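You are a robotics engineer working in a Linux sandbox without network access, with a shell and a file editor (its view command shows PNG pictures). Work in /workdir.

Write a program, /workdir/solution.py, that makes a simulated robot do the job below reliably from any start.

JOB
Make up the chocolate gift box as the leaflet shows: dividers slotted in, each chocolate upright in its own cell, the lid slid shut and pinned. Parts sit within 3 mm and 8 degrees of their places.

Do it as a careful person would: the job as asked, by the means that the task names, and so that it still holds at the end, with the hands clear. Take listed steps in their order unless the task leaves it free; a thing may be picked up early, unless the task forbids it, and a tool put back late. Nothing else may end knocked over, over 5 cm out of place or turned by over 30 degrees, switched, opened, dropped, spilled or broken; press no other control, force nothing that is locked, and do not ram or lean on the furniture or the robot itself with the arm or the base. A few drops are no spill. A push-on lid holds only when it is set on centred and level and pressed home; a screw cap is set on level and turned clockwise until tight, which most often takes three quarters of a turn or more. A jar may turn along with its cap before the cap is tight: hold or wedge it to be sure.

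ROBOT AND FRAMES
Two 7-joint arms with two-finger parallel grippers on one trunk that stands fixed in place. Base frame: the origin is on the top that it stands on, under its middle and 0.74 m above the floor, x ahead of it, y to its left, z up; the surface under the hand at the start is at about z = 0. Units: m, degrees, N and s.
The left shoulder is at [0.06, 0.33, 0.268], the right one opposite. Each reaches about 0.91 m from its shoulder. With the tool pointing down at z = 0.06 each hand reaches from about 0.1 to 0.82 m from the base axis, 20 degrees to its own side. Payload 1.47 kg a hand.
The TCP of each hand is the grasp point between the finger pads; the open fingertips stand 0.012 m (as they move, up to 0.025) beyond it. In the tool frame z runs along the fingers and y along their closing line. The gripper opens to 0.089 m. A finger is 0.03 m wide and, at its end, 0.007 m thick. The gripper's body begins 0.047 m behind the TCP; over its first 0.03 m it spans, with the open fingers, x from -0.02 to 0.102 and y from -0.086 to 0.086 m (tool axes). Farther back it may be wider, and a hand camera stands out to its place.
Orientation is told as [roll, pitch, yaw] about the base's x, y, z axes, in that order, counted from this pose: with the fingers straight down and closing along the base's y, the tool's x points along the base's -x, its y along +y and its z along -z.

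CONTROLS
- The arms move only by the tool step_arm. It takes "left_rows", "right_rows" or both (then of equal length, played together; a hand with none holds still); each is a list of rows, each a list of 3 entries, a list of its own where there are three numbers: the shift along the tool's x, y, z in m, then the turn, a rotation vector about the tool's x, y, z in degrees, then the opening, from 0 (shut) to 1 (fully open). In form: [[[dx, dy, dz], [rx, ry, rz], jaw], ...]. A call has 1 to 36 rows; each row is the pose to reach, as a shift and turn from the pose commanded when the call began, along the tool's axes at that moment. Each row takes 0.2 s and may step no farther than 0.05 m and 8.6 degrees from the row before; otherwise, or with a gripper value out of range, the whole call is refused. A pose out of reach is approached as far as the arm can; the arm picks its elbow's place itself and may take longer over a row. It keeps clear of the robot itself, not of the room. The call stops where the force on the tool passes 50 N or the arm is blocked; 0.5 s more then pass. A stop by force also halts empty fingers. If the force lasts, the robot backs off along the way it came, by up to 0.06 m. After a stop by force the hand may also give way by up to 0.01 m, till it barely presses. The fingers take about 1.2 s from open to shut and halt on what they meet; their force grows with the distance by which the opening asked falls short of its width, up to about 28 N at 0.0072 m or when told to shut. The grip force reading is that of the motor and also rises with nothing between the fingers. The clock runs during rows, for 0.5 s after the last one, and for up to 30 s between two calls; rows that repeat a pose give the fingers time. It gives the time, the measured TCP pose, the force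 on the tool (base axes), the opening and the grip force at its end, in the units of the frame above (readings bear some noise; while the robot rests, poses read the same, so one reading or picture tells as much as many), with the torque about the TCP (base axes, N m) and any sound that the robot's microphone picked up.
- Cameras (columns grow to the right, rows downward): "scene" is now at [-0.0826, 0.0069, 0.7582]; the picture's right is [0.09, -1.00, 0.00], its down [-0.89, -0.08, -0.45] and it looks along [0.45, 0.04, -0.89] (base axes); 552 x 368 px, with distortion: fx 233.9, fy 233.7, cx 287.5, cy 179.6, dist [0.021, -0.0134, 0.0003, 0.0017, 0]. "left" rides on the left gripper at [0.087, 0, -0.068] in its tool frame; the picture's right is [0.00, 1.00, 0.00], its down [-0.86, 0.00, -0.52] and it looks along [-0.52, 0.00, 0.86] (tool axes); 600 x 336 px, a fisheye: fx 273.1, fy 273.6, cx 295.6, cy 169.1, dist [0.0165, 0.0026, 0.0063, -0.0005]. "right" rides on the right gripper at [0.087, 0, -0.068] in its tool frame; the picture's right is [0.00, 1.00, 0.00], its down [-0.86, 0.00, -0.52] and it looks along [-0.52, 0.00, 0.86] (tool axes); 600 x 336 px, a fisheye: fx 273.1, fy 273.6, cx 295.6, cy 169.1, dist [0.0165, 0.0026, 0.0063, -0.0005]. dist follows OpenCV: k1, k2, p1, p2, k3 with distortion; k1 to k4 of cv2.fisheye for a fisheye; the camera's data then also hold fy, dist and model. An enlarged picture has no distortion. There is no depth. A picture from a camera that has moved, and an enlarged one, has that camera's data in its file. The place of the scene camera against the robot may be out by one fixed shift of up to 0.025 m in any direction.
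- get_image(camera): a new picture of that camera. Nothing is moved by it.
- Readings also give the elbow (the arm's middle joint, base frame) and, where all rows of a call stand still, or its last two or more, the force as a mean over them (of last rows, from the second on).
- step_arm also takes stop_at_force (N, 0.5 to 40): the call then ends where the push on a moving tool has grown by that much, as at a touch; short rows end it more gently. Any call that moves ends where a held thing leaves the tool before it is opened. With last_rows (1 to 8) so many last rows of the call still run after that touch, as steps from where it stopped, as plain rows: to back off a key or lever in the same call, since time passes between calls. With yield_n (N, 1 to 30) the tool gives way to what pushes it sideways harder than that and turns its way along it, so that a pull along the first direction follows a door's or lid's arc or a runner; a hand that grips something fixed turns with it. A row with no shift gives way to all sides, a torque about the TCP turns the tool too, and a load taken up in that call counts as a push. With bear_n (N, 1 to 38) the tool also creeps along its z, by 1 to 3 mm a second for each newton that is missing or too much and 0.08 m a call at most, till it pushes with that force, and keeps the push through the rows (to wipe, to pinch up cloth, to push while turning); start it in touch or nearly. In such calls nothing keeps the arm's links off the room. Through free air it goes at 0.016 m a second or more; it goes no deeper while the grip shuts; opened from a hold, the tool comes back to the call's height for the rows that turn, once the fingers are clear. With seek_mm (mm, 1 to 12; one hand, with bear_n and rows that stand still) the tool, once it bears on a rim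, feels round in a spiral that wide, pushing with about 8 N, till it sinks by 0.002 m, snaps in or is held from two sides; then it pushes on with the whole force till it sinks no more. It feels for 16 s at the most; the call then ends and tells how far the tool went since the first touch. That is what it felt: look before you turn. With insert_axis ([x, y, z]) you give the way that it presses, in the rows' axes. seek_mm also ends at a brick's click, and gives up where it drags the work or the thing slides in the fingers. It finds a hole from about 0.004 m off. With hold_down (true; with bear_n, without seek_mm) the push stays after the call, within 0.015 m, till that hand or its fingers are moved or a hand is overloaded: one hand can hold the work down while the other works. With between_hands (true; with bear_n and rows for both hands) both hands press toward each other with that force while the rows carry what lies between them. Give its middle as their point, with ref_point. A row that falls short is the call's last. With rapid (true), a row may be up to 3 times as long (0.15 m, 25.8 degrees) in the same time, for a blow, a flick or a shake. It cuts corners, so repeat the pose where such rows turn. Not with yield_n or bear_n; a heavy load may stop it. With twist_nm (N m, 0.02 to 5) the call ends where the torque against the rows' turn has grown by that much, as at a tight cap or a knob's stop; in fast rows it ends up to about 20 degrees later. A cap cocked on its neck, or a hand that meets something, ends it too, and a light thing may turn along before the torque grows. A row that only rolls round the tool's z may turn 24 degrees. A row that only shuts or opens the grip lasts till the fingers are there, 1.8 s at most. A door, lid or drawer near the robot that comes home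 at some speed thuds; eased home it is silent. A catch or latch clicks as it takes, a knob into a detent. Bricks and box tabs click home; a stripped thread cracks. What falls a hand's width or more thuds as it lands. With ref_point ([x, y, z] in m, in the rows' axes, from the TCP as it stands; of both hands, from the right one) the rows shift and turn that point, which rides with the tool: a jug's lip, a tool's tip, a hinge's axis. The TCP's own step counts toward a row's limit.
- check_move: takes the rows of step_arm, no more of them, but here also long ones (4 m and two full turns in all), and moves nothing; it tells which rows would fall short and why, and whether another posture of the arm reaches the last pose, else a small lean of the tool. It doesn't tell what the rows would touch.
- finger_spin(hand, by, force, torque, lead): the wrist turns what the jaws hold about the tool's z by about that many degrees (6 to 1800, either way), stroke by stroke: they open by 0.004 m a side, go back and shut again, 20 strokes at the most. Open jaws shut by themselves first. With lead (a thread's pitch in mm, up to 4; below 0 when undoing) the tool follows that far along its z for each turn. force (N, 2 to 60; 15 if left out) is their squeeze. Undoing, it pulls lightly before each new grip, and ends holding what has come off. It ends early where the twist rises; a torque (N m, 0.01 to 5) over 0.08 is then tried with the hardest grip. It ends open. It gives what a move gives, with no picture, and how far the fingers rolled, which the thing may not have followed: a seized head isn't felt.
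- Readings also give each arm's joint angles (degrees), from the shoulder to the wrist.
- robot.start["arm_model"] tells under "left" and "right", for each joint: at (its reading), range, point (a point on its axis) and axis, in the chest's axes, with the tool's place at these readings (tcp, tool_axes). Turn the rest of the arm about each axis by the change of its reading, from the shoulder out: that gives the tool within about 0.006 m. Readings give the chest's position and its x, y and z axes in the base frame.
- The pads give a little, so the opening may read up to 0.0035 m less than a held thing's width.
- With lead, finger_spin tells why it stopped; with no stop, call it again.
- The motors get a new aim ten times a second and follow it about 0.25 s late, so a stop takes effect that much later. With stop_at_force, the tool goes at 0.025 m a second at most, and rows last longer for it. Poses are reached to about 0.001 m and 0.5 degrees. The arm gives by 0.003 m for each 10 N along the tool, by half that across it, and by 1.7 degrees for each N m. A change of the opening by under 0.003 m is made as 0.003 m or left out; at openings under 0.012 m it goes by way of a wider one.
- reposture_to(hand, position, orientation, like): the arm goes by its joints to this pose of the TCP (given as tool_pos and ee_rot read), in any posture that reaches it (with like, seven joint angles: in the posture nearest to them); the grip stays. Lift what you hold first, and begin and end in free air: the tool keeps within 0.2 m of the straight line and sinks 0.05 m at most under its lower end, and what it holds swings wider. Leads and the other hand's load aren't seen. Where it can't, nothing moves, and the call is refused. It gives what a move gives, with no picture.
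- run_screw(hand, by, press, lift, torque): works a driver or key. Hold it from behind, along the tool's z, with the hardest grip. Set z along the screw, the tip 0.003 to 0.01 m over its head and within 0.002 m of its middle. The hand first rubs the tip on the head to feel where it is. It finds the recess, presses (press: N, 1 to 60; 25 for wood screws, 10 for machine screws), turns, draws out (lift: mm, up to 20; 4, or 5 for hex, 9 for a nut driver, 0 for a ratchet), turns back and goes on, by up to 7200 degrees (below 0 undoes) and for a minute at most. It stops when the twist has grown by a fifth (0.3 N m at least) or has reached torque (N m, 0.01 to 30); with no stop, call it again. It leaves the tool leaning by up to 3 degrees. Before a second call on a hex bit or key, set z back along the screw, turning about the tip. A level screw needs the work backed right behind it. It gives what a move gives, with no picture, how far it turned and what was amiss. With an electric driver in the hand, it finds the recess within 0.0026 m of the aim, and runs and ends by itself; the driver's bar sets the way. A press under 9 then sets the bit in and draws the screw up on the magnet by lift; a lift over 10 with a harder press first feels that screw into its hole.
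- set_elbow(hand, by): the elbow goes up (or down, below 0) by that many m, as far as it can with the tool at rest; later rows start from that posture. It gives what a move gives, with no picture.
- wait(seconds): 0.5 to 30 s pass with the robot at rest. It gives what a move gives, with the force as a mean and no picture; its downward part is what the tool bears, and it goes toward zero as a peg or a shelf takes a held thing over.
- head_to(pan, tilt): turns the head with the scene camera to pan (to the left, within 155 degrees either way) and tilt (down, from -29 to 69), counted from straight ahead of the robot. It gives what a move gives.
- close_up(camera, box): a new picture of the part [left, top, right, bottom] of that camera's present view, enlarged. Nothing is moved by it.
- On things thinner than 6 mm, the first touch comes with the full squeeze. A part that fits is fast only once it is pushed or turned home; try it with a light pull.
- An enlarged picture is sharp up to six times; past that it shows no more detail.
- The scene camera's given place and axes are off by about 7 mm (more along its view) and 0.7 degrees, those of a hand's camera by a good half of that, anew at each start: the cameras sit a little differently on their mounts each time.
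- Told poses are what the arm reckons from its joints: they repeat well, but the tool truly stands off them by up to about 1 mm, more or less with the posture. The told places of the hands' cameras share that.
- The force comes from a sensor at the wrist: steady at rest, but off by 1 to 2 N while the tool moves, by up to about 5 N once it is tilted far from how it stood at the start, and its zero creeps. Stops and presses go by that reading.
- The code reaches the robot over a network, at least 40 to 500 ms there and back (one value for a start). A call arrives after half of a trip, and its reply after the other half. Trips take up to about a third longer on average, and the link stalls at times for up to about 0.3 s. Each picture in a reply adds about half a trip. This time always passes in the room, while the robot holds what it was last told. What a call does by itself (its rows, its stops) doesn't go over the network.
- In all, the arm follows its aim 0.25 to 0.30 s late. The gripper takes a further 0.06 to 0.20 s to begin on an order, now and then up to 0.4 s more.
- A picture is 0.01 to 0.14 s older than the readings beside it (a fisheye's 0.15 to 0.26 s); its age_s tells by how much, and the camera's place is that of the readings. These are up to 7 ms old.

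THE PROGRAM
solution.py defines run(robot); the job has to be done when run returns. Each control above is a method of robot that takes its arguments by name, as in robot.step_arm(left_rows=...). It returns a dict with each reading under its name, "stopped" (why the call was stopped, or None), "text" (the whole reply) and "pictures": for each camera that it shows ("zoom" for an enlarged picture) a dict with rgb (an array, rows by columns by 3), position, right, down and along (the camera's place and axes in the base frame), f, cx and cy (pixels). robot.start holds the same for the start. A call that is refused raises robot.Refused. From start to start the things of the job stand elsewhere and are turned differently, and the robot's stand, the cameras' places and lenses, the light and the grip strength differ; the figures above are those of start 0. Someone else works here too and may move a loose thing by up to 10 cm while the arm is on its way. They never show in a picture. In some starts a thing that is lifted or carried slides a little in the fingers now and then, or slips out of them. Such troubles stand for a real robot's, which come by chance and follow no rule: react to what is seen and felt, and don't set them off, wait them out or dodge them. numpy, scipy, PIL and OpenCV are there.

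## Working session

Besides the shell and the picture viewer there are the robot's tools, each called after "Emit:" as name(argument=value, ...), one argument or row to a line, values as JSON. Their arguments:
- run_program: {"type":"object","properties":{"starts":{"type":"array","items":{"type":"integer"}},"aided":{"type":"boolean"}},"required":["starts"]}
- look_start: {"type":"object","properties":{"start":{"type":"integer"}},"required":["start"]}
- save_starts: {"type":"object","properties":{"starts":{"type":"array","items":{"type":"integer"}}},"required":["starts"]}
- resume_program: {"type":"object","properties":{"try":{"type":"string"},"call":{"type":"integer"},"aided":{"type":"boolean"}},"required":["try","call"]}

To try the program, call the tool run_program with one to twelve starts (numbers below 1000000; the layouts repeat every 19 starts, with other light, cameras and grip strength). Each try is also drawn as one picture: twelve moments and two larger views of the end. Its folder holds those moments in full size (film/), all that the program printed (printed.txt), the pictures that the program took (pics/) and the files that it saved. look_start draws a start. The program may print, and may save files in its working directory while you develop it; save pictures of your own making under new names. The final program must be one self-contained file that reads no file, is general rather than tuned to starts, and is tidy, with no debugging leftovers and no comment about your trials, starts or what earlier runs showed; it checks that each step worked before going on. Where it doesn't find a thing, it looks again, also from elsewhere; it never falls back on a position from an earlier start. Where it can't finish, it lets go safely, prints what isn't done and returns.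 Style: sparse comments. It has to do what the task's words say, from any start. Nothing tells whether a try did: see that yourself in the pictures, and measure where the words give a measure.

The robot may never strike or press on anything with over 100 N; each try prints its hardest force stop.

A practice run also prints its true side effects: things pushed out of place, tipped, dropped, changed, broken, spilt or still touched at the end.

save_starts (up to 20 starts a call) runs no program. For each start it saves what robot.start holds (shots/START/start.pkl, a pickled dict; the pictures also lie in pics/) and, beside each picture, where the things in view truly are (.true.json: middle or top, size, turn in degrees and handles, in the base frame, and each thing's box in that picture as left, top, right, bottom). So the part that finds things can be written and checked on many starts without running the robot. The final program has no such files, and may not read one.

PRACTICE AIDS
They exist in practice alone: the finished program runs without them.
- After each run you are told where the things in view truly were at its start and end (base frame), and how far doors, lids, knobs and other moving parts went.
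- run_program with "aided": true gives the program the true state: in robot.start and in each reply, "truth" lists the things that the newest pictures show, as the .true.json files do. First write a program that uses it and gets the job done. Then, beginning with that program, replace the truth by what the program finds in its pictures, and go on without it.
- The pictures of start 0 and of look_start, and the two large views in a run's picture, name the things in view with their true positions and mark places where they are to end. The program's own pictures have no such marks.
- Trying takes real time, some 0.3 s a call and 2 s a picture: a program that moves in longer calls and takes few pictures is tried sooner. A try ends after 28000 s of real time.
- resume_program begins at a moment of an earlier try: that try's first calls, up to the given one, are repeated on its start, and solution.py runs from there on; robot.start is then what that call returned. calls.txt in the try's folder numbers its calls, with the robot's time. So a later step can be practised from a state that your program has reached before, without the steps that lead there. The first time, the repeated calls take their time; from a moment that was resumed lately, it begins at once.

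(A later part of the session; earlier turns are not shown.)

```bash
cd /workdir && cat src/30_vision.py src/35_round.py src/37_boards.py
```

```text
# ---------------------------------------------------------------- pictures

TABLE_TINT = np.array([-0.09, -0.12])


def sample(image, pixels):
    return cv2.remap(image, pixels.astype(np.float32), None, cv2.INTER_LINEAR, borderMode=cv2.BORDER_REPLICATE)


def raw_tones(image):
    red, green, blue = np.moveaxis(image, -1, 0)
    return np.stack([red - green, green - blue, green], -1)


def table_tint(views):
    """The tint of the table, the bluest large surface, as one camera shows it."""
    tones = np.concatenate([raw_tones(view.image[::4, ::4]).reshape(-1, 3) for view in views])
    tints = tones[tones[:, 2] > np.percentile(tones[:, 2], 20), :2]
    low, high = np.percentile(tints.sum(1), (10, 45))
    return np.median(tints[(tints.sum(1) > low) & (tints.sum(1) < high)], 0)


def coloured(tones, colours):
    values = heading(tones), norm(tones[..., :2]), tones[..., 2]
    return np.any([np.all([(v >= low) & (v <= high) for v, (low, high) in zip(values, COLOURS[name])], 0)
                   for name in colours.split()], 0)


def screens_of(things):
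    return [(thing.T, thing.shape.blocks) for thing in things]


class View:
    """An enlarged picture from a hand's camera."""

    def __init__(self, hand, picture):
        self.hand, self.q = hand, hand.q
        fingers = hand_blocks(hand.opening) + [[-MM], [MM]]
        self.screens = [(hand.T, fingers[fingers[:, 0, 0] < 0.05])]
        self.told = camera_pose(picture)
        self.f, self.centre = picture["f"], np.array([picture["cx"], picture["cy"]])
        self.image = cv2.GaussianBlur(np.log(np.asarray(picture["rgb"], np.float32) + 4), (0, 0), 0.8)
        self.size = np.array(self.image.shape[1::-1])
        self.locate()

    def locate(self):
        self.T = self.hand.error(self.q) @ self.told @ self.hand.mount
        self.eye = self.T[:3, 3]
        return self.T

    def project(self, points):
        local = apply(inv(self.T), points)
        return local[..., :2] / np.maximum(local[..., 2:], MM) * self.f + self.centre

    def rays(self, pixels):
        flat = (pixels - self.centre) / self.f
        return unit(np.concatenate([flat, np.ones_like(flat[..., :1])], -1) @ self.T[:3, :3].T)

    def tones(self):
        """Red and yellow tint and lightness of each pixel; not a number where the hand is in the way."""
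        tones = raw_tones(self.image)
        tones[..., :2] += TABLE_TINT - self.hand.table_tint
        tones[(self.image.max(2) > math.log(253)) & (self.image.min(2) > math.log(225)), :2] = 0
        grid = np.stack(np.meshgrid(*[np.arange(2, n, 5.0) for n in self.size]), -1)
        seen = self.sees(self.eye + 0.2 * self.rays(grid.reshape(-1, 2))).reshape(grid.shape[:2])
        seen = cv2.resize(cv2.erode(np.uint8(seen), None), self.size, interpolation=cv2.INTER_NEAREST) > 0
        tones[~seen] = np.nan
        table = coloured(tones, "table")
        tones[..., 2] -= np.median(tones[table if table.mean() > 0.1 else seen, 2])
        return tones

    def sees(self, points, screens=()):
        """Which points are in the picture and not behind the hand or one of the screens (pose and blocks)."""
        pixels = self.project(points)
        seen = ((pixels > 4) & (pixels < self.size - 5)).all(1)
        for T, blocks in [*self.screens, *screens]:
            seen[seen] = ~blocked(apply(inv(T), points[seen]), apply(inv(T), self.eye), blocks)
        return seen

    def shows(self, colours, points):
        return coloured(sample(self.tones, self.project(points)[None])[0], colours)

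    def covered(self, things, margin):
        """The pixels that these things take up."""
        mask = np.zeros(self.image.shape[:2], np.uint8)
        for thing in things:
            width = max(1, round(2 * margin * self.f / norm(thing.T[:3, 3] - self.eye)))
            for hull in thing.shape.hulls:
                corners = np.minimum(apply(thing.T, hull), (np.inf, np.inf, 0.8 * self.eye[2]))
                if (apply(inv(self.T), corners)[:, 2] > 0.01).all():
                    outline = cv2.convexHull(np.int32(self.project(corners)))
                    cv2.polylines(cv2.fillConvexPoly(mask, outline, 1), [outline], True, 1, width)
        return mask > 0

    def nearest_edges(self, points, directions, reach):
        """For points on a model's edges: the planes of sight through the picture's edges nearby, in the camera's axes."""
        pixels = self.project(points)
        along = unit(self.project(points + 0.1 * MM * directions) - pixels)
        across = along[:, ::-1] * [-1, 1]
        radius = np.maximum(2, reach * self.f / norm(points - self.eye))[:, None]
        steps = np.arange(-math.ceil(radius.max()) - 2, radius.max() + 2.5, 0.5)
        line = pixels[:, None] + steps[:, None] * across[:, None]
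        profile = np.mean([sample(self.image, line + k * along[:, None]) for k in (-2, 0, 2)], 0)
        slope, steps = norm(profile[:, 2:] - profile[:, :-2]), steps[2:-2]
        before, here, after = slope[:, :-2], slope[:, 1:-1], slope[:, 2:]
        peak = (here >= before) & (here >= after) & (here > 0.03) & (abs(steps) <= radius)
        score = peak * np.minimum(here, 0.12) * np.exp(-(steps / radius) ** 2)
        at = np.arange(len(points)), score.argmax(1)
        fine = (before[at] - after[at]) / np.minimum(before[at] - 2 * here[at] + after[at], -1e-6)
        found = pixels + (steps[at[1]] + np.clip(fine / 4, -0.5, 0.5))[:, None] * across
        return unit(np.cross(self.rays(found), self.rays(found + along))) @ self.T[:3, :3], score[at] > 0


def fit_edges(views, shape, T, spread, reach=3 * MM, screens=()):
    """The pose near T that lays the shape's edges on those of the pictures, and the share of them that is found.

    spread is the doubt in T along and about its axes.
    """
    x = np.zeros(6)

    def placed(x):
        return nudged(T, x * spread)

    def misses(x):
        P = placed(x)
        return np.concatenate([(apply(inv(view.T) @ P, points) * normals).sum(1) for view, points, normals in matches])

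    for reach in np.geomspace(reach, 0.5 * MM, 7):
        P, matches, expected = placed(x), [], 0
        for view in views:
            points, directions = shape.edges(apply(inv(P), view.eye))
            seen = view.sees(apply(P, points), screens)
            if seen.any():
                normals, found = view.nearest_edges(apply(P, points[seen]), directions[seen] @ P[:3, :3].T, reach)
                matches.append((view, points[seen][found], normals[found]))
                expected += seen.sum()
        if not matches:
            return T, 0.0
        miss = misses(x)
        J = np.array([misses(x + 1e-3 * step) - miss for step in np.eye(len(x))]).T / 1e-3
        for _ in range(4):
            weight = 1 / (1 + (3 * miss / reach) ** 2) / (0.5 * MM) ** 2
            x = x - np.linalg.solve(J.T @ (J * weight[:, None]) + np.eye(len(x)), J.T @ (weight * miss) + x)
            miss = misses(x)
    return placed(x), float(np.sum(abs(miss) < 0.4 * MM) / expected)


class Mosaic:
    """A level plane at height z as it looks from above, pieced together from pictures."""

    def __init__(self, views, z, low, high, cell, without=()):
        self.cell = cell
        self.points = np.stack(np.meshgrid(*map(np.arange, low[:2], high[:2], [cell] * 2), [z], indexing="ij"), -1)[:, :, 0]
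        self.tones = np.full(self.points.shape, np.nan, np.float32)
        least = np.full(self.points.shape[:2], np.inf)
        for view in views:
            tones = np.where(view.covered(without, 4 * MM)[..., None], np.nan, view.tones)
            tones = sample(tones, view.project(self.points))
            grain = norm(self.points - view.eye) / view.f
            better = (grain < least) & np.isfinite(tones[..., 0])
            self.tones[better], least[better] = tones[better], grain[better]

    def erase(self, middle, radius):
        self.tones[norm((self.points - middle)[..., :2]) < radius] = np.nan

    def best_match(self, patches, yaws=(0,)):
        """The level pose at which the patches fit best, and how well (1 for a perfect patch)."""
        half = math.ceil(max(norm(abs(corners).max(0) + rim) for _, corners, rim, *_ in patches) / self.cell)
        around = np.moveaxis(np.mgrid[-half:half + 1, -half:half + 1], 0, -1) * self.cell
        masks = {colours: np.float32(coloured(self.tones, colours)) for colours, *_ in patches}

        def area(local, low, high):
            return np.clip(np.minimum(local - low, high - local) / self.cell + 0.5, 0, 1).prod(-1)

        best = None, -np.inf
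        for yaw in yaws:
            local = around @ rot(yaw * Z)[:2, :2]
            kernels = dict.fromkeys(masks, 0)
            for colours, (low, high), rim, weight, band in patches:
                whole = area(local, low, high)
                inside, ring = whole - area(local, low + band, high - band), area(local, low - rim, high + rim) - whole
                kernels[colours] += weight * (inside / inside.sum() - ring / max(ring.sum(), 1))
            score = sum(cv2.filter2D(masks[name], -1, kernels[name], borderType=cv2.BORDER_CONSTANT) for name in masks)
            if score.max() > best[1]:
                best = flat_pose(*self.points.reshape(-1, 3)[score.argmax(), :2], yaw), score.max()
        return best
# ---------------------------------------------------------------- round things in pictures

def spiral(count):
    """Directions spread evenly over the sphere."""
    z = np.linspace(1, -1, count)
    return np.array([math.sqrt(1 - h * h) * toward(137.508 * k) + h * Z for k, h in enumerate(z)])


DIRECTIONS = spiral(2500)
ROUND = (3 * MM, 3 * MM, 3 * MM, 8, 8, 0.01)


def level(T):
    """The same pose of a round thing, with its y axis level."""
    return pose(T[:3, 3], rot(heading(T[:3, 2]) * Z) @ rot(angle_between(T[:3, 2], Z) * Y))


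def outline(view, colours, middle, radius):
    """Lines of sight along the outline of the thing that is seen in the direction of middle."""
    tones = np.nan_to_num(view.tones[::2, ::2])
    pixels = np.stack(np.meshgrid(*[np.arange(0, n, 2) for n in view.size]), -1)
    away = norm(np.cross(view.rays(pixels), middle - view.eye)) / radius
    alike, solid = coloured(tones, colours), ~coloured(tones, "table")
    labels = np.uint8(np.select([alike & (away < 0.6), alike & (away < 1.3) | solid & (away < 0.8), away < 1.8],
                                [cv2.GC_FGD, cv2.GC_PR_FGD, cv2.GC_PR_BGD], cv2.GC_BGD))
    if np.sum(labels == cv2.GC_FGD) < 30:
        return None
    image = np.uint8(np.clip(128 + np.dstack([120 * np.tanh(2.5 * tones[..., :2]), 50 * tones[..., 2]]), 0, 255))
    cv2.grabCut(image, labels, None, np.zeros((1, 65)), np.zeros((1, 65)), 4, cv2.GC_INIT_WITH_MASK)
    mask = cv2.morphologyEx(labels & 1, cv2.MORPH_OPEN, cv2.getStructuringElement(cv2.MORPH_ELLIPSE, (7, 7)))
    contours = cv2.findContours(mask, cv2.RETR_EXTERNAL, cv2.CHAIN_APPROX_NONE)[0]
    return view.rays(2.0 * max(contours, key=len)[:, 0]) if contours else None


def tangent_planes(view, rays, distance, screens):
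    """Outward normals of the planes of sight that graze an outline where nothing stands in front of it."""
    sight = unit(rays.mean(0))
    around = rot(np.arange(0, 360, 5)[:, None] * sight) @ unit(np.cross(sight, view.T[:3, 0]))
    reach = rays / (rays @ sight)[:, None] @ around.T
    beside = view.eye + distance * rays[reach.argmax(0)] + 1.2 * MM * around
    return unit(around - reach.max(0)[:, None] * sight)[view.sees(beside, screens)]


def fit_tangents(shape, normals, eyes, axes):
    """For each direction of a round shape's axis: its foot's place between the planes, and the share that it touches."""
    wanted = (normals * eyes).sum(1) - shape.extent(axes @ normals.T)
    weight = np.ones_like(wanted)
    for tolerance in np.geomspace(3 * MM, 0.35 * MM, 8):
        weighted = weight[:, None] * normals.T
        feet = np.linalg.solve(weighted @ normals + 1e-9 * np.eye(3), weighted @ wanted[..., None])[..., 0]
        weight = 1 / (1 + ((feet @ normals.T - wanted) / tolerance) ** 2)
    return feet, weight.mean(1)


def pin_guesses(views, middles):
    """For each direction of the pin's axis: its head's place, and how much the pictures show a shaft there."""
    across = [np.eye(3) - np.outer(*[unit(middle - view.eye)] * 2) for view, middle in zip(views, middles)]
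    head = np.linalg.solve(sum(across), sum(a @ view.eye for a, view in zip(across, views)))
    shaft = head - DIRECTIONS[:, None] * np.linspace(0.015, 0.036, 8)[:, None]
    scores = 0
    for view in views:
        slope = cv2.morphologyEx(view.image, cv2.MORPH_GRADIENT, np.ones((9, 9))).max(2)
        side = 2.35 * MM * unit(np.cross(DIRECTIONS, head - view.eye))[:, None]
        edged = sum(np.minimum(sample(slope, view.project(shaft + sign * side)), 0.25) for sign in (-1, 1))
        scores += ((0.3 + edged) * coloured(sample(view.tones, view.project(shaft)), "tan wood cream")).mean(1)
    return np.tile(head, (len(DIRECTIONS), 1)), scores / len(views) / 2


def outline_near(view, kind, near, radius=0.035):
    T, score = Mosaic([view], near[2], near - radius, near + radius, MM).best_match(kind.patches)
    rays = outline(view, kind.colours, T[:3, 3] + near[2] * Z, kind.shape.radius) if score > 0.2 else None
    if rays is None:
        raise Setback(f"the {kind.name} is not where it was")
    return rays


def fit_round(views, outlines, kind, near, screens):
    """The pose of a chocolate or the pin, the share of its edges that is found, and its lead over other poses."""
    if kind is PIN:
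        places, scores = pin_guesses(views, [view.eye + rays.mean(0) for view, rays in zip(views, outlines)])
    else:
        normals = [tangent_planes(view, rays, norm(near - view.eye), screens) for view, rays in zip(views, outlines)]
        eyes = np.repeat([view.eye for view in views], [len(n) for n in normals], 0)
        places, scores = fit_tangents(kind.shape, np.concatenate(normals), eyes, DIRECTIONS)
    picks = [0]
    for _ in range(5):
        picks.append(np.where((DIRECTIONS @ DIRECTIONS[picks].T).max(1) < (0.997 if kind is PIN else 0.95), scores, 0).argmax())
    fits = []
    for k in picks:
        T, share = fit_edges(views, kind.shape, pose(places[k], upright_along(DIRECTIONS[k])), ROUND, 2 * MM, screens)
        fits.append((share + scores[(DIRECTIONS @ T[:3, 2]) > 0.995].max(), share, T))
    best, share, T = max(fits, key=lambda fit: fit[0])
    return T, share, best - max([score for score, _, other in fits if angle_between(other[:3, 2], T[:3, 2]) > 20], default=0)
# ---------------------------------------------------------------- dividers in pictures

SLOTS = [pose((0, y * MM, 18.8 * MM)) for y in (-63, 63, -21, 21)]


def divider_in(view, slot):
    """The divider that stands in a slot of the rack, told by the ends and notches along its top, or None."""
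    run, shifts = np.arange(-0.1, 0.1, 0.25 * MM), np.arange(-0.018, 0.018, 0.25 * MM)
    top = apply(slot, run[:, None] * X + grid(ys=(-0.6, 0, 0.6), zs=(9.8,))[:, None])
    slope = norm(np.gradient(sample(view.image, view.project(top)).mean(0), axis=0))
    for kind in DIVIDERS:
        marks = [(kind.shape.half - 0.3 * MM, 5, 1)] + [(notch, 25, 2) for notch in kind.shape.notches_on_top]
        scores = np.min([weight * np.interp(shifts + sign * at, run, ndimage.maximum_filter1d(slope, window))
                         for at, window, weight in marks for sign in (-1, 1)], 0)
        if scores.max() > 0.04:
            return Thing(kind, flat_pose(*apply(slot, shifts[scores.argmax()] * X)[:2], heading(slot[:3, 0]), SLOTS[0][2, 3]))
    return None


def slide_of(view, divider):
    """How far a held divider has slid along its length, by where its colour ends in the picture."""
    eye = apply(inv(divider.T), view.eye)
    outward, half = np.sign(eye[0]) * X, divider.shape.half
    run = np.arange(-0.03, 0.015, 0.25 * MM)[:, None]
    line = (half + run) * outward + grid(ys=(-0.6, 0, 0.6), zs=[8.85 * np.sign(half - abs(eye[0]))])[:, None]
    tints = raw_tones(sample(view.image, view.project(apply(divider.T, line))).mean(0))[:, :2]
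    likeness = np.clip(0.13 - norm(tints - np.median(tints[:70], 0)), -0.02, 0.02)
    return run[np.cumsum(likeness).argmax()] * outward


def stray_signs(view, known):
    """For each pixel: whether it shows a divider's wood (1), a known thing (0) or neither (-1), and its edge at twice its angle."""
    tan = coloured(view.tones, "tan")
    told = view.covered(known, 1.5 * MM) | np.isnan(view.tones[..., 0])
    down, right = np.gradient(view.image, axis=(0, 1))
    edge = ((right + 1j * down) ** 2).sum(2)
    edge *= ~view.covered([thing for thing in known if thing.kind in DIVIDERS], MM) / (abs(edge) + 0.025 ** 2)
    return np.float32(np.dstack([np.where(told, 0, 2.0 * tan - 1), edge.real, edge.imag]))


def stray_poses(x):
    """Poses from places and from roll, pitch and yaw."""
    poses = np.tile(np.eye(4), (len(x), 1, 1))
    poses[:, :3, 3], poses[:, :3, :3] = x[:, :3], Rotation.from_euler("xyz", x[:, 3:], degrees=True).as_matrix()
    return poses


def stray_scores(view, signs, shape, poses):
    run = np.linspace(-0.97, 0.97, 18) * shape.half / MM
    face, rims = carried(poses, grid(run, zs=(-6, 0, 6))), view.project(carried(poses, grid(run, (-1.5, 1.5), (-9.85, 9.85))))
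    sight = abs(unit(view.eye - poses[:, None, :3, 3]) @ poses[:, :3, :3])[:, 0]
    angle = 2 * np.radians(heading(rims[:, -1] - rims[:, 3]))
    edged = -(sample(signs, rims)[..., 1:].mean(1) * np.c_[np.cos(angle), np.sin(angle)]).sum(1)
    return sample(signs, view.project(face))[..., 0].mean(1) * (sight @ (0, 1, 0.15)) + EW * edged


EW = 0.7


def find_stray(views, kind, known):
    """The pose of a divider that the pictures show apart from the known things, and the share of its edges that is found."""
    random = np.random.default_rng(0)
    signs, seeds = [stray_signs(view, known) for view in views], []
    for view, sign in zip(views, signs):
        rays = view.rays(np.argwhere(cv2.erode(sign[..., 0], None) > 0)[:, ::-1])
        seeds += list(view.eye + rays * (random.uniform(0, 0.035, (len(rays), 1)) - view.eye[2]) / rays[:, 2:])
    if len(seeds) < 50:
        raise Setback(f"the {kind.name} is nowhere to be seen")
    fits = []
    for roll in (0, 90):
        x = np.c_[random.choice(seeds, 12000), random.normal((roll, 0, 0), (0, 3, 999), (12000, 3))]
        x[:, :3] += stray_poses(x)[:, :3, 0] * random.uniform(-0.07, 0.07, (len(x), 1))
        for scale in np.geomspace(4, 0.5, 12):
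            poses = stray_poses(x)
            scores = sum(stray_scores(view, cv2.GaussianBlur(sign, (0, 0), scale), kind.shape, poses) for view, sign in zip(views, signs))
            scores += 50 * np.minimum(carried(poses, kind.shape.hulls[0])[..., 2].min(1), 0)
            best = x[np.argsort(-scores)[:60]]
            x = np.repeat(best, 40, 0) + random.normal(0, scale, (2400, 6)) * (MM, MM, MM, 3, 1, 0.8) * random.random((2400, 1))
        fits += [fit_edges(views, kind.shape, stray_poses(best)[0] @ pose(axes=rot(flip * X)), (3 * MM, 2 * MM, 2 * MM, 5, 2, 2),
                           2 * MM, screens_of(known)) for flip in (0, 180)]
    note("stray", [round(f[1], 2) for f in fits])
    return best_of(fits)
```

```bash
cd /workdir && cat src/40_plan.py src/50_find.py
```

```text
# ---------------------------------------------------------------- moving about

ALL_ROUND = unit([v for v in itertools.product((-1, 0, 1), (-1, 0, 1), (-1, 0)) if any(v)])
TUCKED = np.array([0, -35, 0, 132, 0, 83, 0.0])


class Room:
    """What is known to stand where, as a map of heights with a cell for each mm."""

    CORNER, CELLS = np.array([-0.6, -1.3]), (1700, 2600)

    def __init__(self, hands):
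        bases = [pose(hand.chain.shoulder * (1, 1, 0)) for hand in hands]
        self.fixtures = [Thing(MAST, pose()), Thing(MAST_FOOT, pose(-0.01 * X))]
        self.fixtures += [Thing(kind, base) for base in bases for kind in (ARM_BASE, ARM_FOOT)]
        self.zones = [Thing(KEEP_OUT, base) for base in bases]
        self.things = []
        self.low, self.high = np.array([-0.06, -1.0]), np.array([0.95, 1.0])
        self.maps = {}

    def all(self, *kinds):
        return [thing for thing in self.things if thing.kind in kinds]

    def cells(self, points):
        return np.clip(np.round((points[..., :2] - self.CORNER) / MM), 0, np.subtract(self.CELLS, 1)).astype(np.int32)

    def heights(self, margin, without):
        things = [thing for thing in self.zones + self.fixtures + self.things if thing not in without]
        key = margin, self.low.tobytes(), self.high.tobytes(), *(thing.T.tobytes() for thing in things)
        if key not in self.maps:
            # Walls to the right of the table and behind it; what has not been seen may be tall.
            heights = np.full(self.CELLS, 0 if self.things else 270, np.int16)
            (_, right), (far, left) = self.cells(self.low), self.cells(self.high)
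            heights[:, left + 30:] = 270
            heights[:, :right] = heights[far:] = 2000
            hulls = [apply(thing.T, hull) for thing in things for hull in thing.shape.hulls]
            for hull in sorted(hulls, key=lambda hull: hull[:, 2].max()):
                outline, top = cv2.convexHull(self.cells(hull)[:, ::-1].copy()), round(hull[:, 2].max() / MM)
                cv2.polylines(cv2.fillConvexPoly(heights, outline, top), [outline], True, top, max(1, round(2 * margin / MM)))
            self.maps = dict([*self.maps.items()][-7:] + [(key, heights)])
        return self.maps[key]

    def headroom(self, points, margin=0.0, without=()):
        """How far each point is above whatever stands within margin of it."""
        cells = self.cells(points)
        return points[..., 2] - self.heights(margin, without)[cells[..., 0], cells[..., 1]] * MM


def carried(poses, points):
    """The points of the tool's frame at each of the tool poses."""
    return points @ poses[:, :3, :3].transpose(0, 2, 1) + poses[:, None, :3, 3]


def raised(poses, by):
    """Tool poses moved upward in the plane between the fingers."""
    poses = np.array(poses)
    across = poses[..., :3, 1]
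    poses[..., :3, 3] += by * unit(Z - across[..., 2:] * across)
    return poses


class Mover:
    """Moves one arm at a time, clear of the room and of the other arm."""

    def __init__(self, robot):
        self.robot = robot
        self.hands = self.right, self.left = Hand(robot, "right"), Hand(robot, "left")
        self.room = Room(self.hands)

    def other(self, hand):
        return self.left if hand is self.right else self.right

    def hands_for(self, point):
        """Both hands, first the one that works more easily at this point."""
        def effort(hand):
            past_mast = norm(np.linspace(hand.chain.shoulder, point)[:, :2]).min() < min(0.13, norm(point[:2]) - 0.01)
            return abs(norm((point - hand.chain.shoulder)[:2]) - 0.35) + 0.15 * past_mast

        return sorted(self.hands, key=effort)

    def hand_clear(self, poses, gap, margin=12 * MM, above=12 * MM, without=()):
        fingers, body = hand_points(round(gap, 3))
        clear = self.room.headroom(carried(poses, fingers), margin, without).min(1) > above
        clear[clear] = self.room.headroom(carried(poses[clear], body), max(margin, 6 * MM), without).min(1) > max(above, 5 * MM)
        return clear

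    def arm_clear(self, hand, q, other_q, margin=15 * MM):
        T, balls = hand.chain.balls(q)
        skin = balls[:, LOWER_ARM, None] + (BALL_RADII[LOWER_ARM, None, None] + margin) * ALL_ROUND
        clear = self.room.headroom(skin).min((1, 2)) > 0
        others = self.other(hand).chain.balls(other_q)[1]
        for a, b, theirs in ((WHOLE_ARM, WHOLE_ARM, others), (WRIST_AND_HAND, UPPER_ARM, balls), (CAMERA, FOREARM, balls)):
            gaps = norm(balls[:, a, None] - theirs[:, None, b]) - BALL_RADII[a, None] - BALL_RADII[b]
            clear &= gaps.min((1, 2)) > margin
        return clear

    def postures(self, hand, poses, other_q=None):
        """For each tool pose a posture with the arm clear, or NaN."""
        other_q = self.parking(self.other(hand)) if other_q is None else other_q
        postures = np.full((len(poses), 7), np.nan)
        for swivel in (0, 30, -30, 60, -60):
            todo = np.flatnonzero(np.isnan(postures[:, 0]))
            if len(todo):
                q, good = hand.chain.posture(poses[todo], swivel)
                good &= (hand.chain.slack(q) > 8) & (abs(q[:, 5]) > 12) & (q[:, 3] > 35) & self.arm_clear(hand, q, other_q)
                postures[todo[good]] = q[good]
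        return postures

    def parking(self, hand):
        """The folded posture that is turned farthest out of the way."""
        q = np.tile(TUCKED, (10, 1))
        q[:, 0] = np.arange(-80, 20, 10)
        balls = hand.chain.balls(q)[1][:, LOWER_ARM.start:]
        free = (balls[..., 1] - BALL_RADII[LOWER_ARM.start:]).min(1) > self.room.low[1] + 0.045
        return q[free.argmax() if free.any() else -1]

    def way_clear(self, hand, a, b):
        count = max(2, math.ceil(abs(b - a).max() / 2.5))
        q = a + np.linspace(0, 1, count + 1)[1:-1, None] * (b - a)
        T = hand.chain.forward(q)[0]
        clear = self.arm_clear(hand, q, self.other(hand).q, 7 * MM)
        clear[:3] = True
        start, end = hand.chain.forward([a, b])[0][:, :3, 3]
        clear &= norm(T[:, None, :3, 3] - np.linspace(start, end)).min(1) < 0.17
        clear &= T[:, 2, 3] > min(start[2], end[2]) - 0.04
        clear &= self.hand_clear(T, hand.gap, 6 * MM, 8 * MM)
        if hand.load:
            clear &= self.room.headroom(carried(T @ hand.load.T, hand.load.shape.points), 6 * MM).min(1) > 8 * MM
        return clear.all()

    def route(self, hand, q, refused):
        """Postures by way of which the arm gets to q, or None."""
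        def stages(q):
            lifted, reached = hand.chain.solve([shifted(hand.chain.forward(q)[0][0], up * Z) for up in (0.06, 0.16)], q)
            tucked = np.r_[q[0] + q[2], TUCKED[1:6], q[6]]
            return [*lifted[reached & (hand.chain.slack(lifted) > 3)], tucked]

        back = hand.trail[-2:-4:-1] if refused else []
        out, into = stages(hand.q), stages(q)[::-1]
        stops = [stop for stop in (*back, *out, (out[-1] + into[0]) / 2, *into) if all(norm(stop - other) > 2 for other in refused)]
        stops = [hand.q, *stops, q]
        clear = functools.cache(lambda i, j: self.way_clear(hand, stops[i], stops[j]))
        for count in range(6):
            for via in itertools.combinations(range(1, len(stops) - 1), count):
                if all(clear(i, j) for i, j in itertools.pairwise((0, *via, len(stops) - 1))):
                    return [stops[k] for k in via] + [q]
        return None

    def follow(self, hand, goal, q):
        """Takes the hand through free air to the goal; tells whether it got there."""
        refused = []
        while len(refused) < 5 and (route := self.route(hand, q, refused)):
            try:
                for stop in route:
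                    if hand.swing(goal if stop is q else hand.chain.forward(stop)[0][0], stop):
                        raise Setback(f"the {hand.side} arm was stopped on its way")
                return norm(offset(goal, hand.T)[:3]) < 5 * MM
            except self.robot.Refused:
                if stop is q:
                    break
                refused.append(stop)
        return False

    def park(self, hand):
        q = self.parking(hand)
        if abs(hand.q - q)[[1, 3, 5]].max() > 8 or abs((hand.q - q)[[0, 2]].sum()) > 8:
            q[6] = np.clip(hand.q[6], -150, 150)
            self.follow(hand, hand.chain.forward(q)[0][0], q)

    def way_out(self, poses, gap, least):
        """How far the hand has to rise from each pose to be in free air; infinite if that is too far."""
        rises = np.full(len(poses), np.inf)
        for rise in least * np.array([1, 1.8, 2.6]):
            todo = np.flatnonzero(np.isinf(rises))
            rises[todo[self.hand_clear(raised(poses[todo], rise), gap, 7 * MM, 9 * MM)]] = rise
        return rises

    def reach(self, hand, poses, costs=0.0, above=0.0, gap=None):
        """Takes the hand to the cheapest and nearest of the poses, or that far above it; returns its number."""
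        poses, costs, gap = np.array(poses), costs + np.zeros(len(poses)), hand.gap if gap is None else gap
        order = np.argsort(costs, kind="stable")[:np.isfinite(costs).sum()]
        failed = []
        for batch in np.split(order, range(200, len(order), 200)):
            rises = self.way_out(poses[batch], gap, above)
            batch, rises = batch[np.isfinite(rises)], rises[np.isfinite(rises)]
            postures = self.postures(hand, poses[batch])
            efforts = costs[batch] + 50 * rises + (abs(postures - hand.q) * (1, 1, 1, 1, 1, 1, 0.5)).max(1) / 90 + abs(postures[:, 2]) / 60
            for k in np.argsort(efforts)[:np.isfinite(efforts).sum()]:
                if len(failed) > 15 or any(abs(postures[k] - other).max() < 12 for other in failed):
                    continue
                goal = poses[batch[k]]
                q, reached = hand.chain.solve(raised(goal, rises[k]), postures[k])
                if reached[0] and hand.chain.slack(q[0]) > 4:
                    self.park(self.other(hand))
                    if gap != hand.gap:
                        hand.jaws(gap)
                    if self.follow(hand, raised(goal, rises[k]), q[0]) and (not above or hand.can_reach(goal)):
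                        if rises[k] > above:
                            hand.move(raised(goal, above), step=0.005, stop_at_force=3)
                        return batch[k]
                    failed.append(postures[k])
        raise NoWay(f"the {hand.side} hand finds no free way")

    def look(self, hand, target, radius, distance, slants=(0,), cost=lambda eye, side: 0):
        """A picture of all within radius of the target, at one of the slants from the vertical."""
        poses, costs = [], []
        for (rank, slant), side, extra in itertools.product(enumerate(slants), range(0, 360, 15), (0, 0.05)):
            poses.append(hand.chain.looking_at(target, distance + extra, side, slant))
            costs.append(rank + 20 * extra + cost((poses[-1] @ hand.chain.camera)[:3, 3], side))
        self.reach(hand, poses, np.array(costs), gap=FULL_OPENING)
        hand.rest()
        return hand.picture_of(target, radius)
# ---------------------------------------------------------------- finding things

ON_TABLE = (0.01, 0.01, 0.7 * MM, 0.2, 0.2, 3)
ANYHOW = (0.01, 0.01, 0.01, 0.5, 0.5, 3)


def kind_at(views, middle):
    """Which chocolate, if not the pin, the pictures show at a place."""
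    ball = middle + 14 * MM * DIRECTIONS[::10]
    near = [view for view in views if view.sees(ball).mean() > 0.8] or views

    def share(colours):
        return max(view.shows(colours, ball).mean() for view in near)

    signs = {MOSS: share("green"), TOADSTOOL: 2 * share("red"), ACORN: 50 * share("gold"),
             STUMP: share("bark brown wood"), SNOWDROP: 0.15}
    kind = max(signs, key=signs.get)
    return PIN if kind is TOADSTOOL and share("red") < 0.35 else kind


def table_extent(views, room):
    mosaic = Mosaic(views, 0, room.low, room.high, 5 * MM)
    table = np.float32(coloured(mosaic.tones, "table"))
    _, labels, stats, _ = cv2.connectedComponentsWithStats(np.uint8(cv2.blur(table, (7, 7)) > 0.5))
    large = 1 + np.flatnonzero(stats[1:, cv2.CC_STAT_AREA] > 0.15 * stats[1:, cv2.CC_STAT_AREA].max())
    return np.percentile(mosaic.points[np.isin(labels, large), :2], (0.2, 99.8), axis=0)


class Finder(Mover):
    """Finds the things with the hands' cameras."""

    def __init__(self, robot):
        super().__init__(robot)
        self.box, self.views, self.surveys = None, [], 0

    def overview(self, hand, x, y):
        poses = []
        for dx, turn in itertools.product((0, 0.04, -0.04, 0.08), (0, 20, -20, 180)):
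            poses.append(hand.chain.looking_at((x + dx, y, 0), 0.46, turn - 90 * hand.chain.sense, 0))
        self.reach(hand, poses, 2.0 * np.arange(len(poses)), gap=FULL_OPENING)
        hand.rest()
        return hand.picture(np.array([0, -0.13, 1]), 37)

    def find_table(self):
        """Finds the table's edges and colour, each arm keeping to its own side."""
        views = []
        for hand in self.hands:
            hand.move(shifted(hand.aim, max(0.0, 0.34 - hand.aim[2, 3]) * Z))
        for hand in self.hands:
            goal = pose(hand.chain.shoulder + (0.34, 0, 0.09), tool_axes(180, 15))
            if not self.follow(hand, goal, hand.chain.posture(goal)[0][0]):
                raise Setback("the arms cannot get to look at the table")
            hand.rest()
            hand.table_tint = table_tint([hand.picture(Z, 35)])
            views.append(hand.picture(np.array([0, -0.2, 1]), 55))
        (_, self.room.low[1]), self.room.high = table_extent(views, self.room)

    def spot(self, views, kind, yaws=(0,), near=None, without=(), z=0.0):
        """The thing of this kind, standing at height z, that the pictures show best, and how well it matches."""
        low, high = (self.room.low, self.room.high) if near is None else (near[:2] - 0.25, near[:2] + 0.25)
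        T, _ = Mosaic(views, z + kind.z, low, high, 4 * MM, without).best_match(kind.patches, yaws)
        size = norm(kind.shape.points[:, :2]).max() + 0.03
        mosaic = Mosaic(views, z + kind.z, T[:2, 3] - size, T[:2, 3] + size, size / 130, without)
        T, score = mosaic.best_match(kind.patches, heading(T[:3, 0]) + np.arange(-3, 4) if len(yaws) > 1 else yaws)
        return Thing(kind, shifted(T, z * Z)), score

    def box_in(self, view, spread=ON_TABLE, heights=(0,)):
        """The box's pose from one picture taken from above."""
        box, score = best_of(self.spot([view], BOX, range(0, 180, 5), self.box.middle, z=z) for z in heights)
        fits = [fit_edges([view], BOX.shape, box.T @ flat_pose(0, 0, turn, z), spread)
                for turn in (0, 90, 180, 270) for z in (-spread[2] / 2, 0, spread[2] / 2)]
        T, share = max(fits, key=lambda fit: fit[1] + 0.04 * view.hand.calibrated * fit[0][:3, 0] @ self.box.T[:3, 0])
        note("box_in", round(score, 2), np.reshape([f[1] for f in fits], (4, -1)).max(1))
        if score < 0.4 or share < 0.5:
            raise Setback("the box is not where it was")
        return T

    def calibrate(self, hand):
        """Finds the errors of the hand's camera mount and joints, from pictures of the box from all sides."""
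        doubt = np.r_[[4 * MM] * 3, [0.3] * 3, [0.15] * 7, 0.02, 0.02, 5]
        noise = np.array([0.15 * MM, 0.15 * MM, 0.25 * MM, 0.06, 0.06, 0.04])
        sightings = []

        def adopt(x):
            mount, hand.offsets, box = np.split(x * doubt, (6, 13))
            hand.mount = nudged(np.eye(4), mount)
            return flat_pose(*self.box.T[:2, 3] + box[:2], heading(self.box.T[:3, 0]) + box[2])

        def misses(x):
            box = adopt(x)
            return np.concatenate([x, *(offset(box, view.locate() @ seen) / noise for view, seen in sightings)])

        for radius, distance, slants in ((0.135, 0.3, (0, 12)), (0.11, 0.22, (38, 28))):
            sides = []
            for _ in range(3):
                view = self.look(hand, self.box.middle, radius, distance, slants,
                                 lambda _, side: sum(max(0, 110 - abs(wrap(side - other))) for other in sides) / 10)
                sides.append(heading(hand.T[:3, 0]))
                if len(sightings) < 3:
                    self.box.T = self.box_in(view, ANYHOW, np.arange(-0.024, 0.025, 0.006))
                T, _ = fit_edges([view], BOX.shape, fit_edges([view], BOX.shape, self.box.T, ANYHOW)[0], ANYHOW, 1.5 * MM)
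                sightings.append((view, inv(view.T) @ T))
            fit = least_squares(misses, np.zeros(16), method="lm")
            note("cal worst %.1f" % abs(fit.fun).max())
            if abs(fit.fun).max() > 6:
                adopt(np.zeros(16))
                raise Setback(f"the {hand.side} camera's pictures of the box disagree")
            self.box.T = adopt(fit.x)
        hand.rest()
        hand.aim, hand.calibrated = hand.T, True
        note("cal", hand.side, mm(hand.mount), hand.offsets, mm(self.box.T)[[0, 1, 5]])

    def survey(self):
        """Looks over the whole table, each time from other places."""
        room = self.room
        dx, dy = ((0, 0), (0.06, 0.06), (-0.05, -0.05))[self.surveys % 3]
        self.surveys += 1
        ys = np.linspace(room.low[1] + 0.25, room.high[1] - 0.25, 4) + dy
        x = np.clip(room.high[0] - 0.44, 0.24, 0.32) + dx
        self.views = [self.overview(hand, x, y) for hand, part in zip(self.hands, (ys[:2], ys[:1:-1])) for y in part]
        self.take_stock()

    def take_stock(self):
        """Notes what the survey's pictures show."""
        room, views, things = self.room, self.views, []
        for view in views:
            view.locate()
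        searches = {BOX: range(0, 180, 5), LEAFLET: range(-60, 61, 3), RACK: range(0, 180, 5), LID: range(0, 360, 4),
                    SLAB: range(0, 90, 5), HOLDER: (0,)}
        for kind, yaws in searches.items():
            thing, score = self.spot(views, kind, yaws, without=[t for t in things if t.kind is not LID])
            note(kind.name, round(score, 2), mm(thing.T)[[0, 1, 5]])
            if score > 0.45 * sum(patch[3] for patch in kind.patches):
                things.append(thing)
            elif kind is BOX:
                raise Setback("the box is nowhere to be seen")
        things += [Thing(RACK_FULL, t.T) for t in things if t.kind is RACK]
        gaudy = [t for t in things if t.kind in (BOX, LEAFLET)] + room.fixtures
        wooden = [t for t in things if t.kind in (RACK_FULL, HOLDER)] + [Thing(BAR, t.T) for t in things if t.kind is LID]
        shiny = [t for t in things if t.kind in (LID, SLAB)]
        low = np.array([table_extent(views, room)[0, 0], room.low[1]])
        for colours, least, without in (("green red gold", 0.2, gaudy), ("gold brown bark wood tan cream", 0.42, gaudy + wooden),
                                        ("pale cream", 0.5, gaudy + wooden + shiny)):
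            mosaic = Mosaic(views, 16 * MM, low + (0.01 + 0.04 * ("pale" in colours), 0.01), room.high - 0.02, 2 * MM, without)
            for _ in range(12):
                for thing in things:
                    mosaic.erase(thing.T[:3, 3], (thing.kind in SMALL) * 20 * MM)
                T, score = mosaic.best_match([patch(colours, (-11, 11), (-11, 11), 14)])
                if score < least:
                    break
                middle = T[:3, 3] + 16 * MM * Z
                things.append(Thing(kind_at(views, middle), pose(middle)))
                note(things[-1].kind.name, round(score, 2), mm(T)[[0, 1]])
        if self.box and self.box.T[:3, 0] @ things[0].T[:3, 0] < 0:
            things[0].T = things[0].T @ flat_pose(0, 0, 180)
        room.things, self.box = things, things[0]

    def screens(self, thing):
        return screens_of(other for other in self.room.things + self.room.fixtures if other is not thing)

    def with_either_hand(self, thing, action):
        for hand in self.hands_for(thing.middle):
            with contextlib.suppress(NoWay):
                return action(hand)
        raise NoWay(f"neither hand can get at the {thing.kind.name}")

    def look_down_on(self, thing, radius):
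        return self.with_either_hand(thing, lambda hand: self.look(hand, thing.middle, radius, 0.28, (0, 10, 20, 35)))

    def find_box(self, hand):
        self.box.T = self.box_in(self.look(hand, self.box.middle, 0.135, 0.3, (0, 12)))

    def inspect(self, hand, thing, slants=(55, 45, 30, 15)):
        """Finds the pose of a chocolate or the pin from close pictures, taken from different sides."""
        middle, views, outlines = thing.T[:3, 3], [], []
        steps = np.arange(0.02, 0.15, 0.008)[:, None]

        def cost(eye, side):
            sight = unit(eye - middle)
            hidden = self.room.headroom(middle - 0.01 * Z + steps * sight, 12 * MM, [thing]).min() < 0
            behind = np.maximum(middle + 0.029 * Z - steps[:5] * sight, (-9, -9, 0.013))
            cluttered = self.room.headroom(behind, 12 * MM, [thing]).min() < 0
            return 6 * hidden + 2 * cluttered + sum(max(0, 55 - angle_between(sight, view.eye - middle)) / 3 for view in views)

        while len(views) < 4:
            views.append(self.look(hand, middle, 0.05, 0.21, slants, cost))
            outlines.append(outline_near(views[-1], thing.kind, middle))
            if len(views) > 1:
                T, share, lead = fit_round(views, outlines, thing.kind, middle, self.screens(thing))
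                note("inspect", thing.kind.name, mm(T)[:3], "tilt %.0f share %.2f lead %.2f" % (angle_between(T[:3, 2], Z), share, lead))
                if share > 0.55 and lead > 0.12 * (3.9 - len(views)):
                    thing.T = pose(T[:3, 3]) if angle_between(T[:3, 2], Z) < 7 and thing.kind is not PIN else level(T)
                    return
        raise Setback(f"the pictures of the {thing.kind.name} disagree")
```

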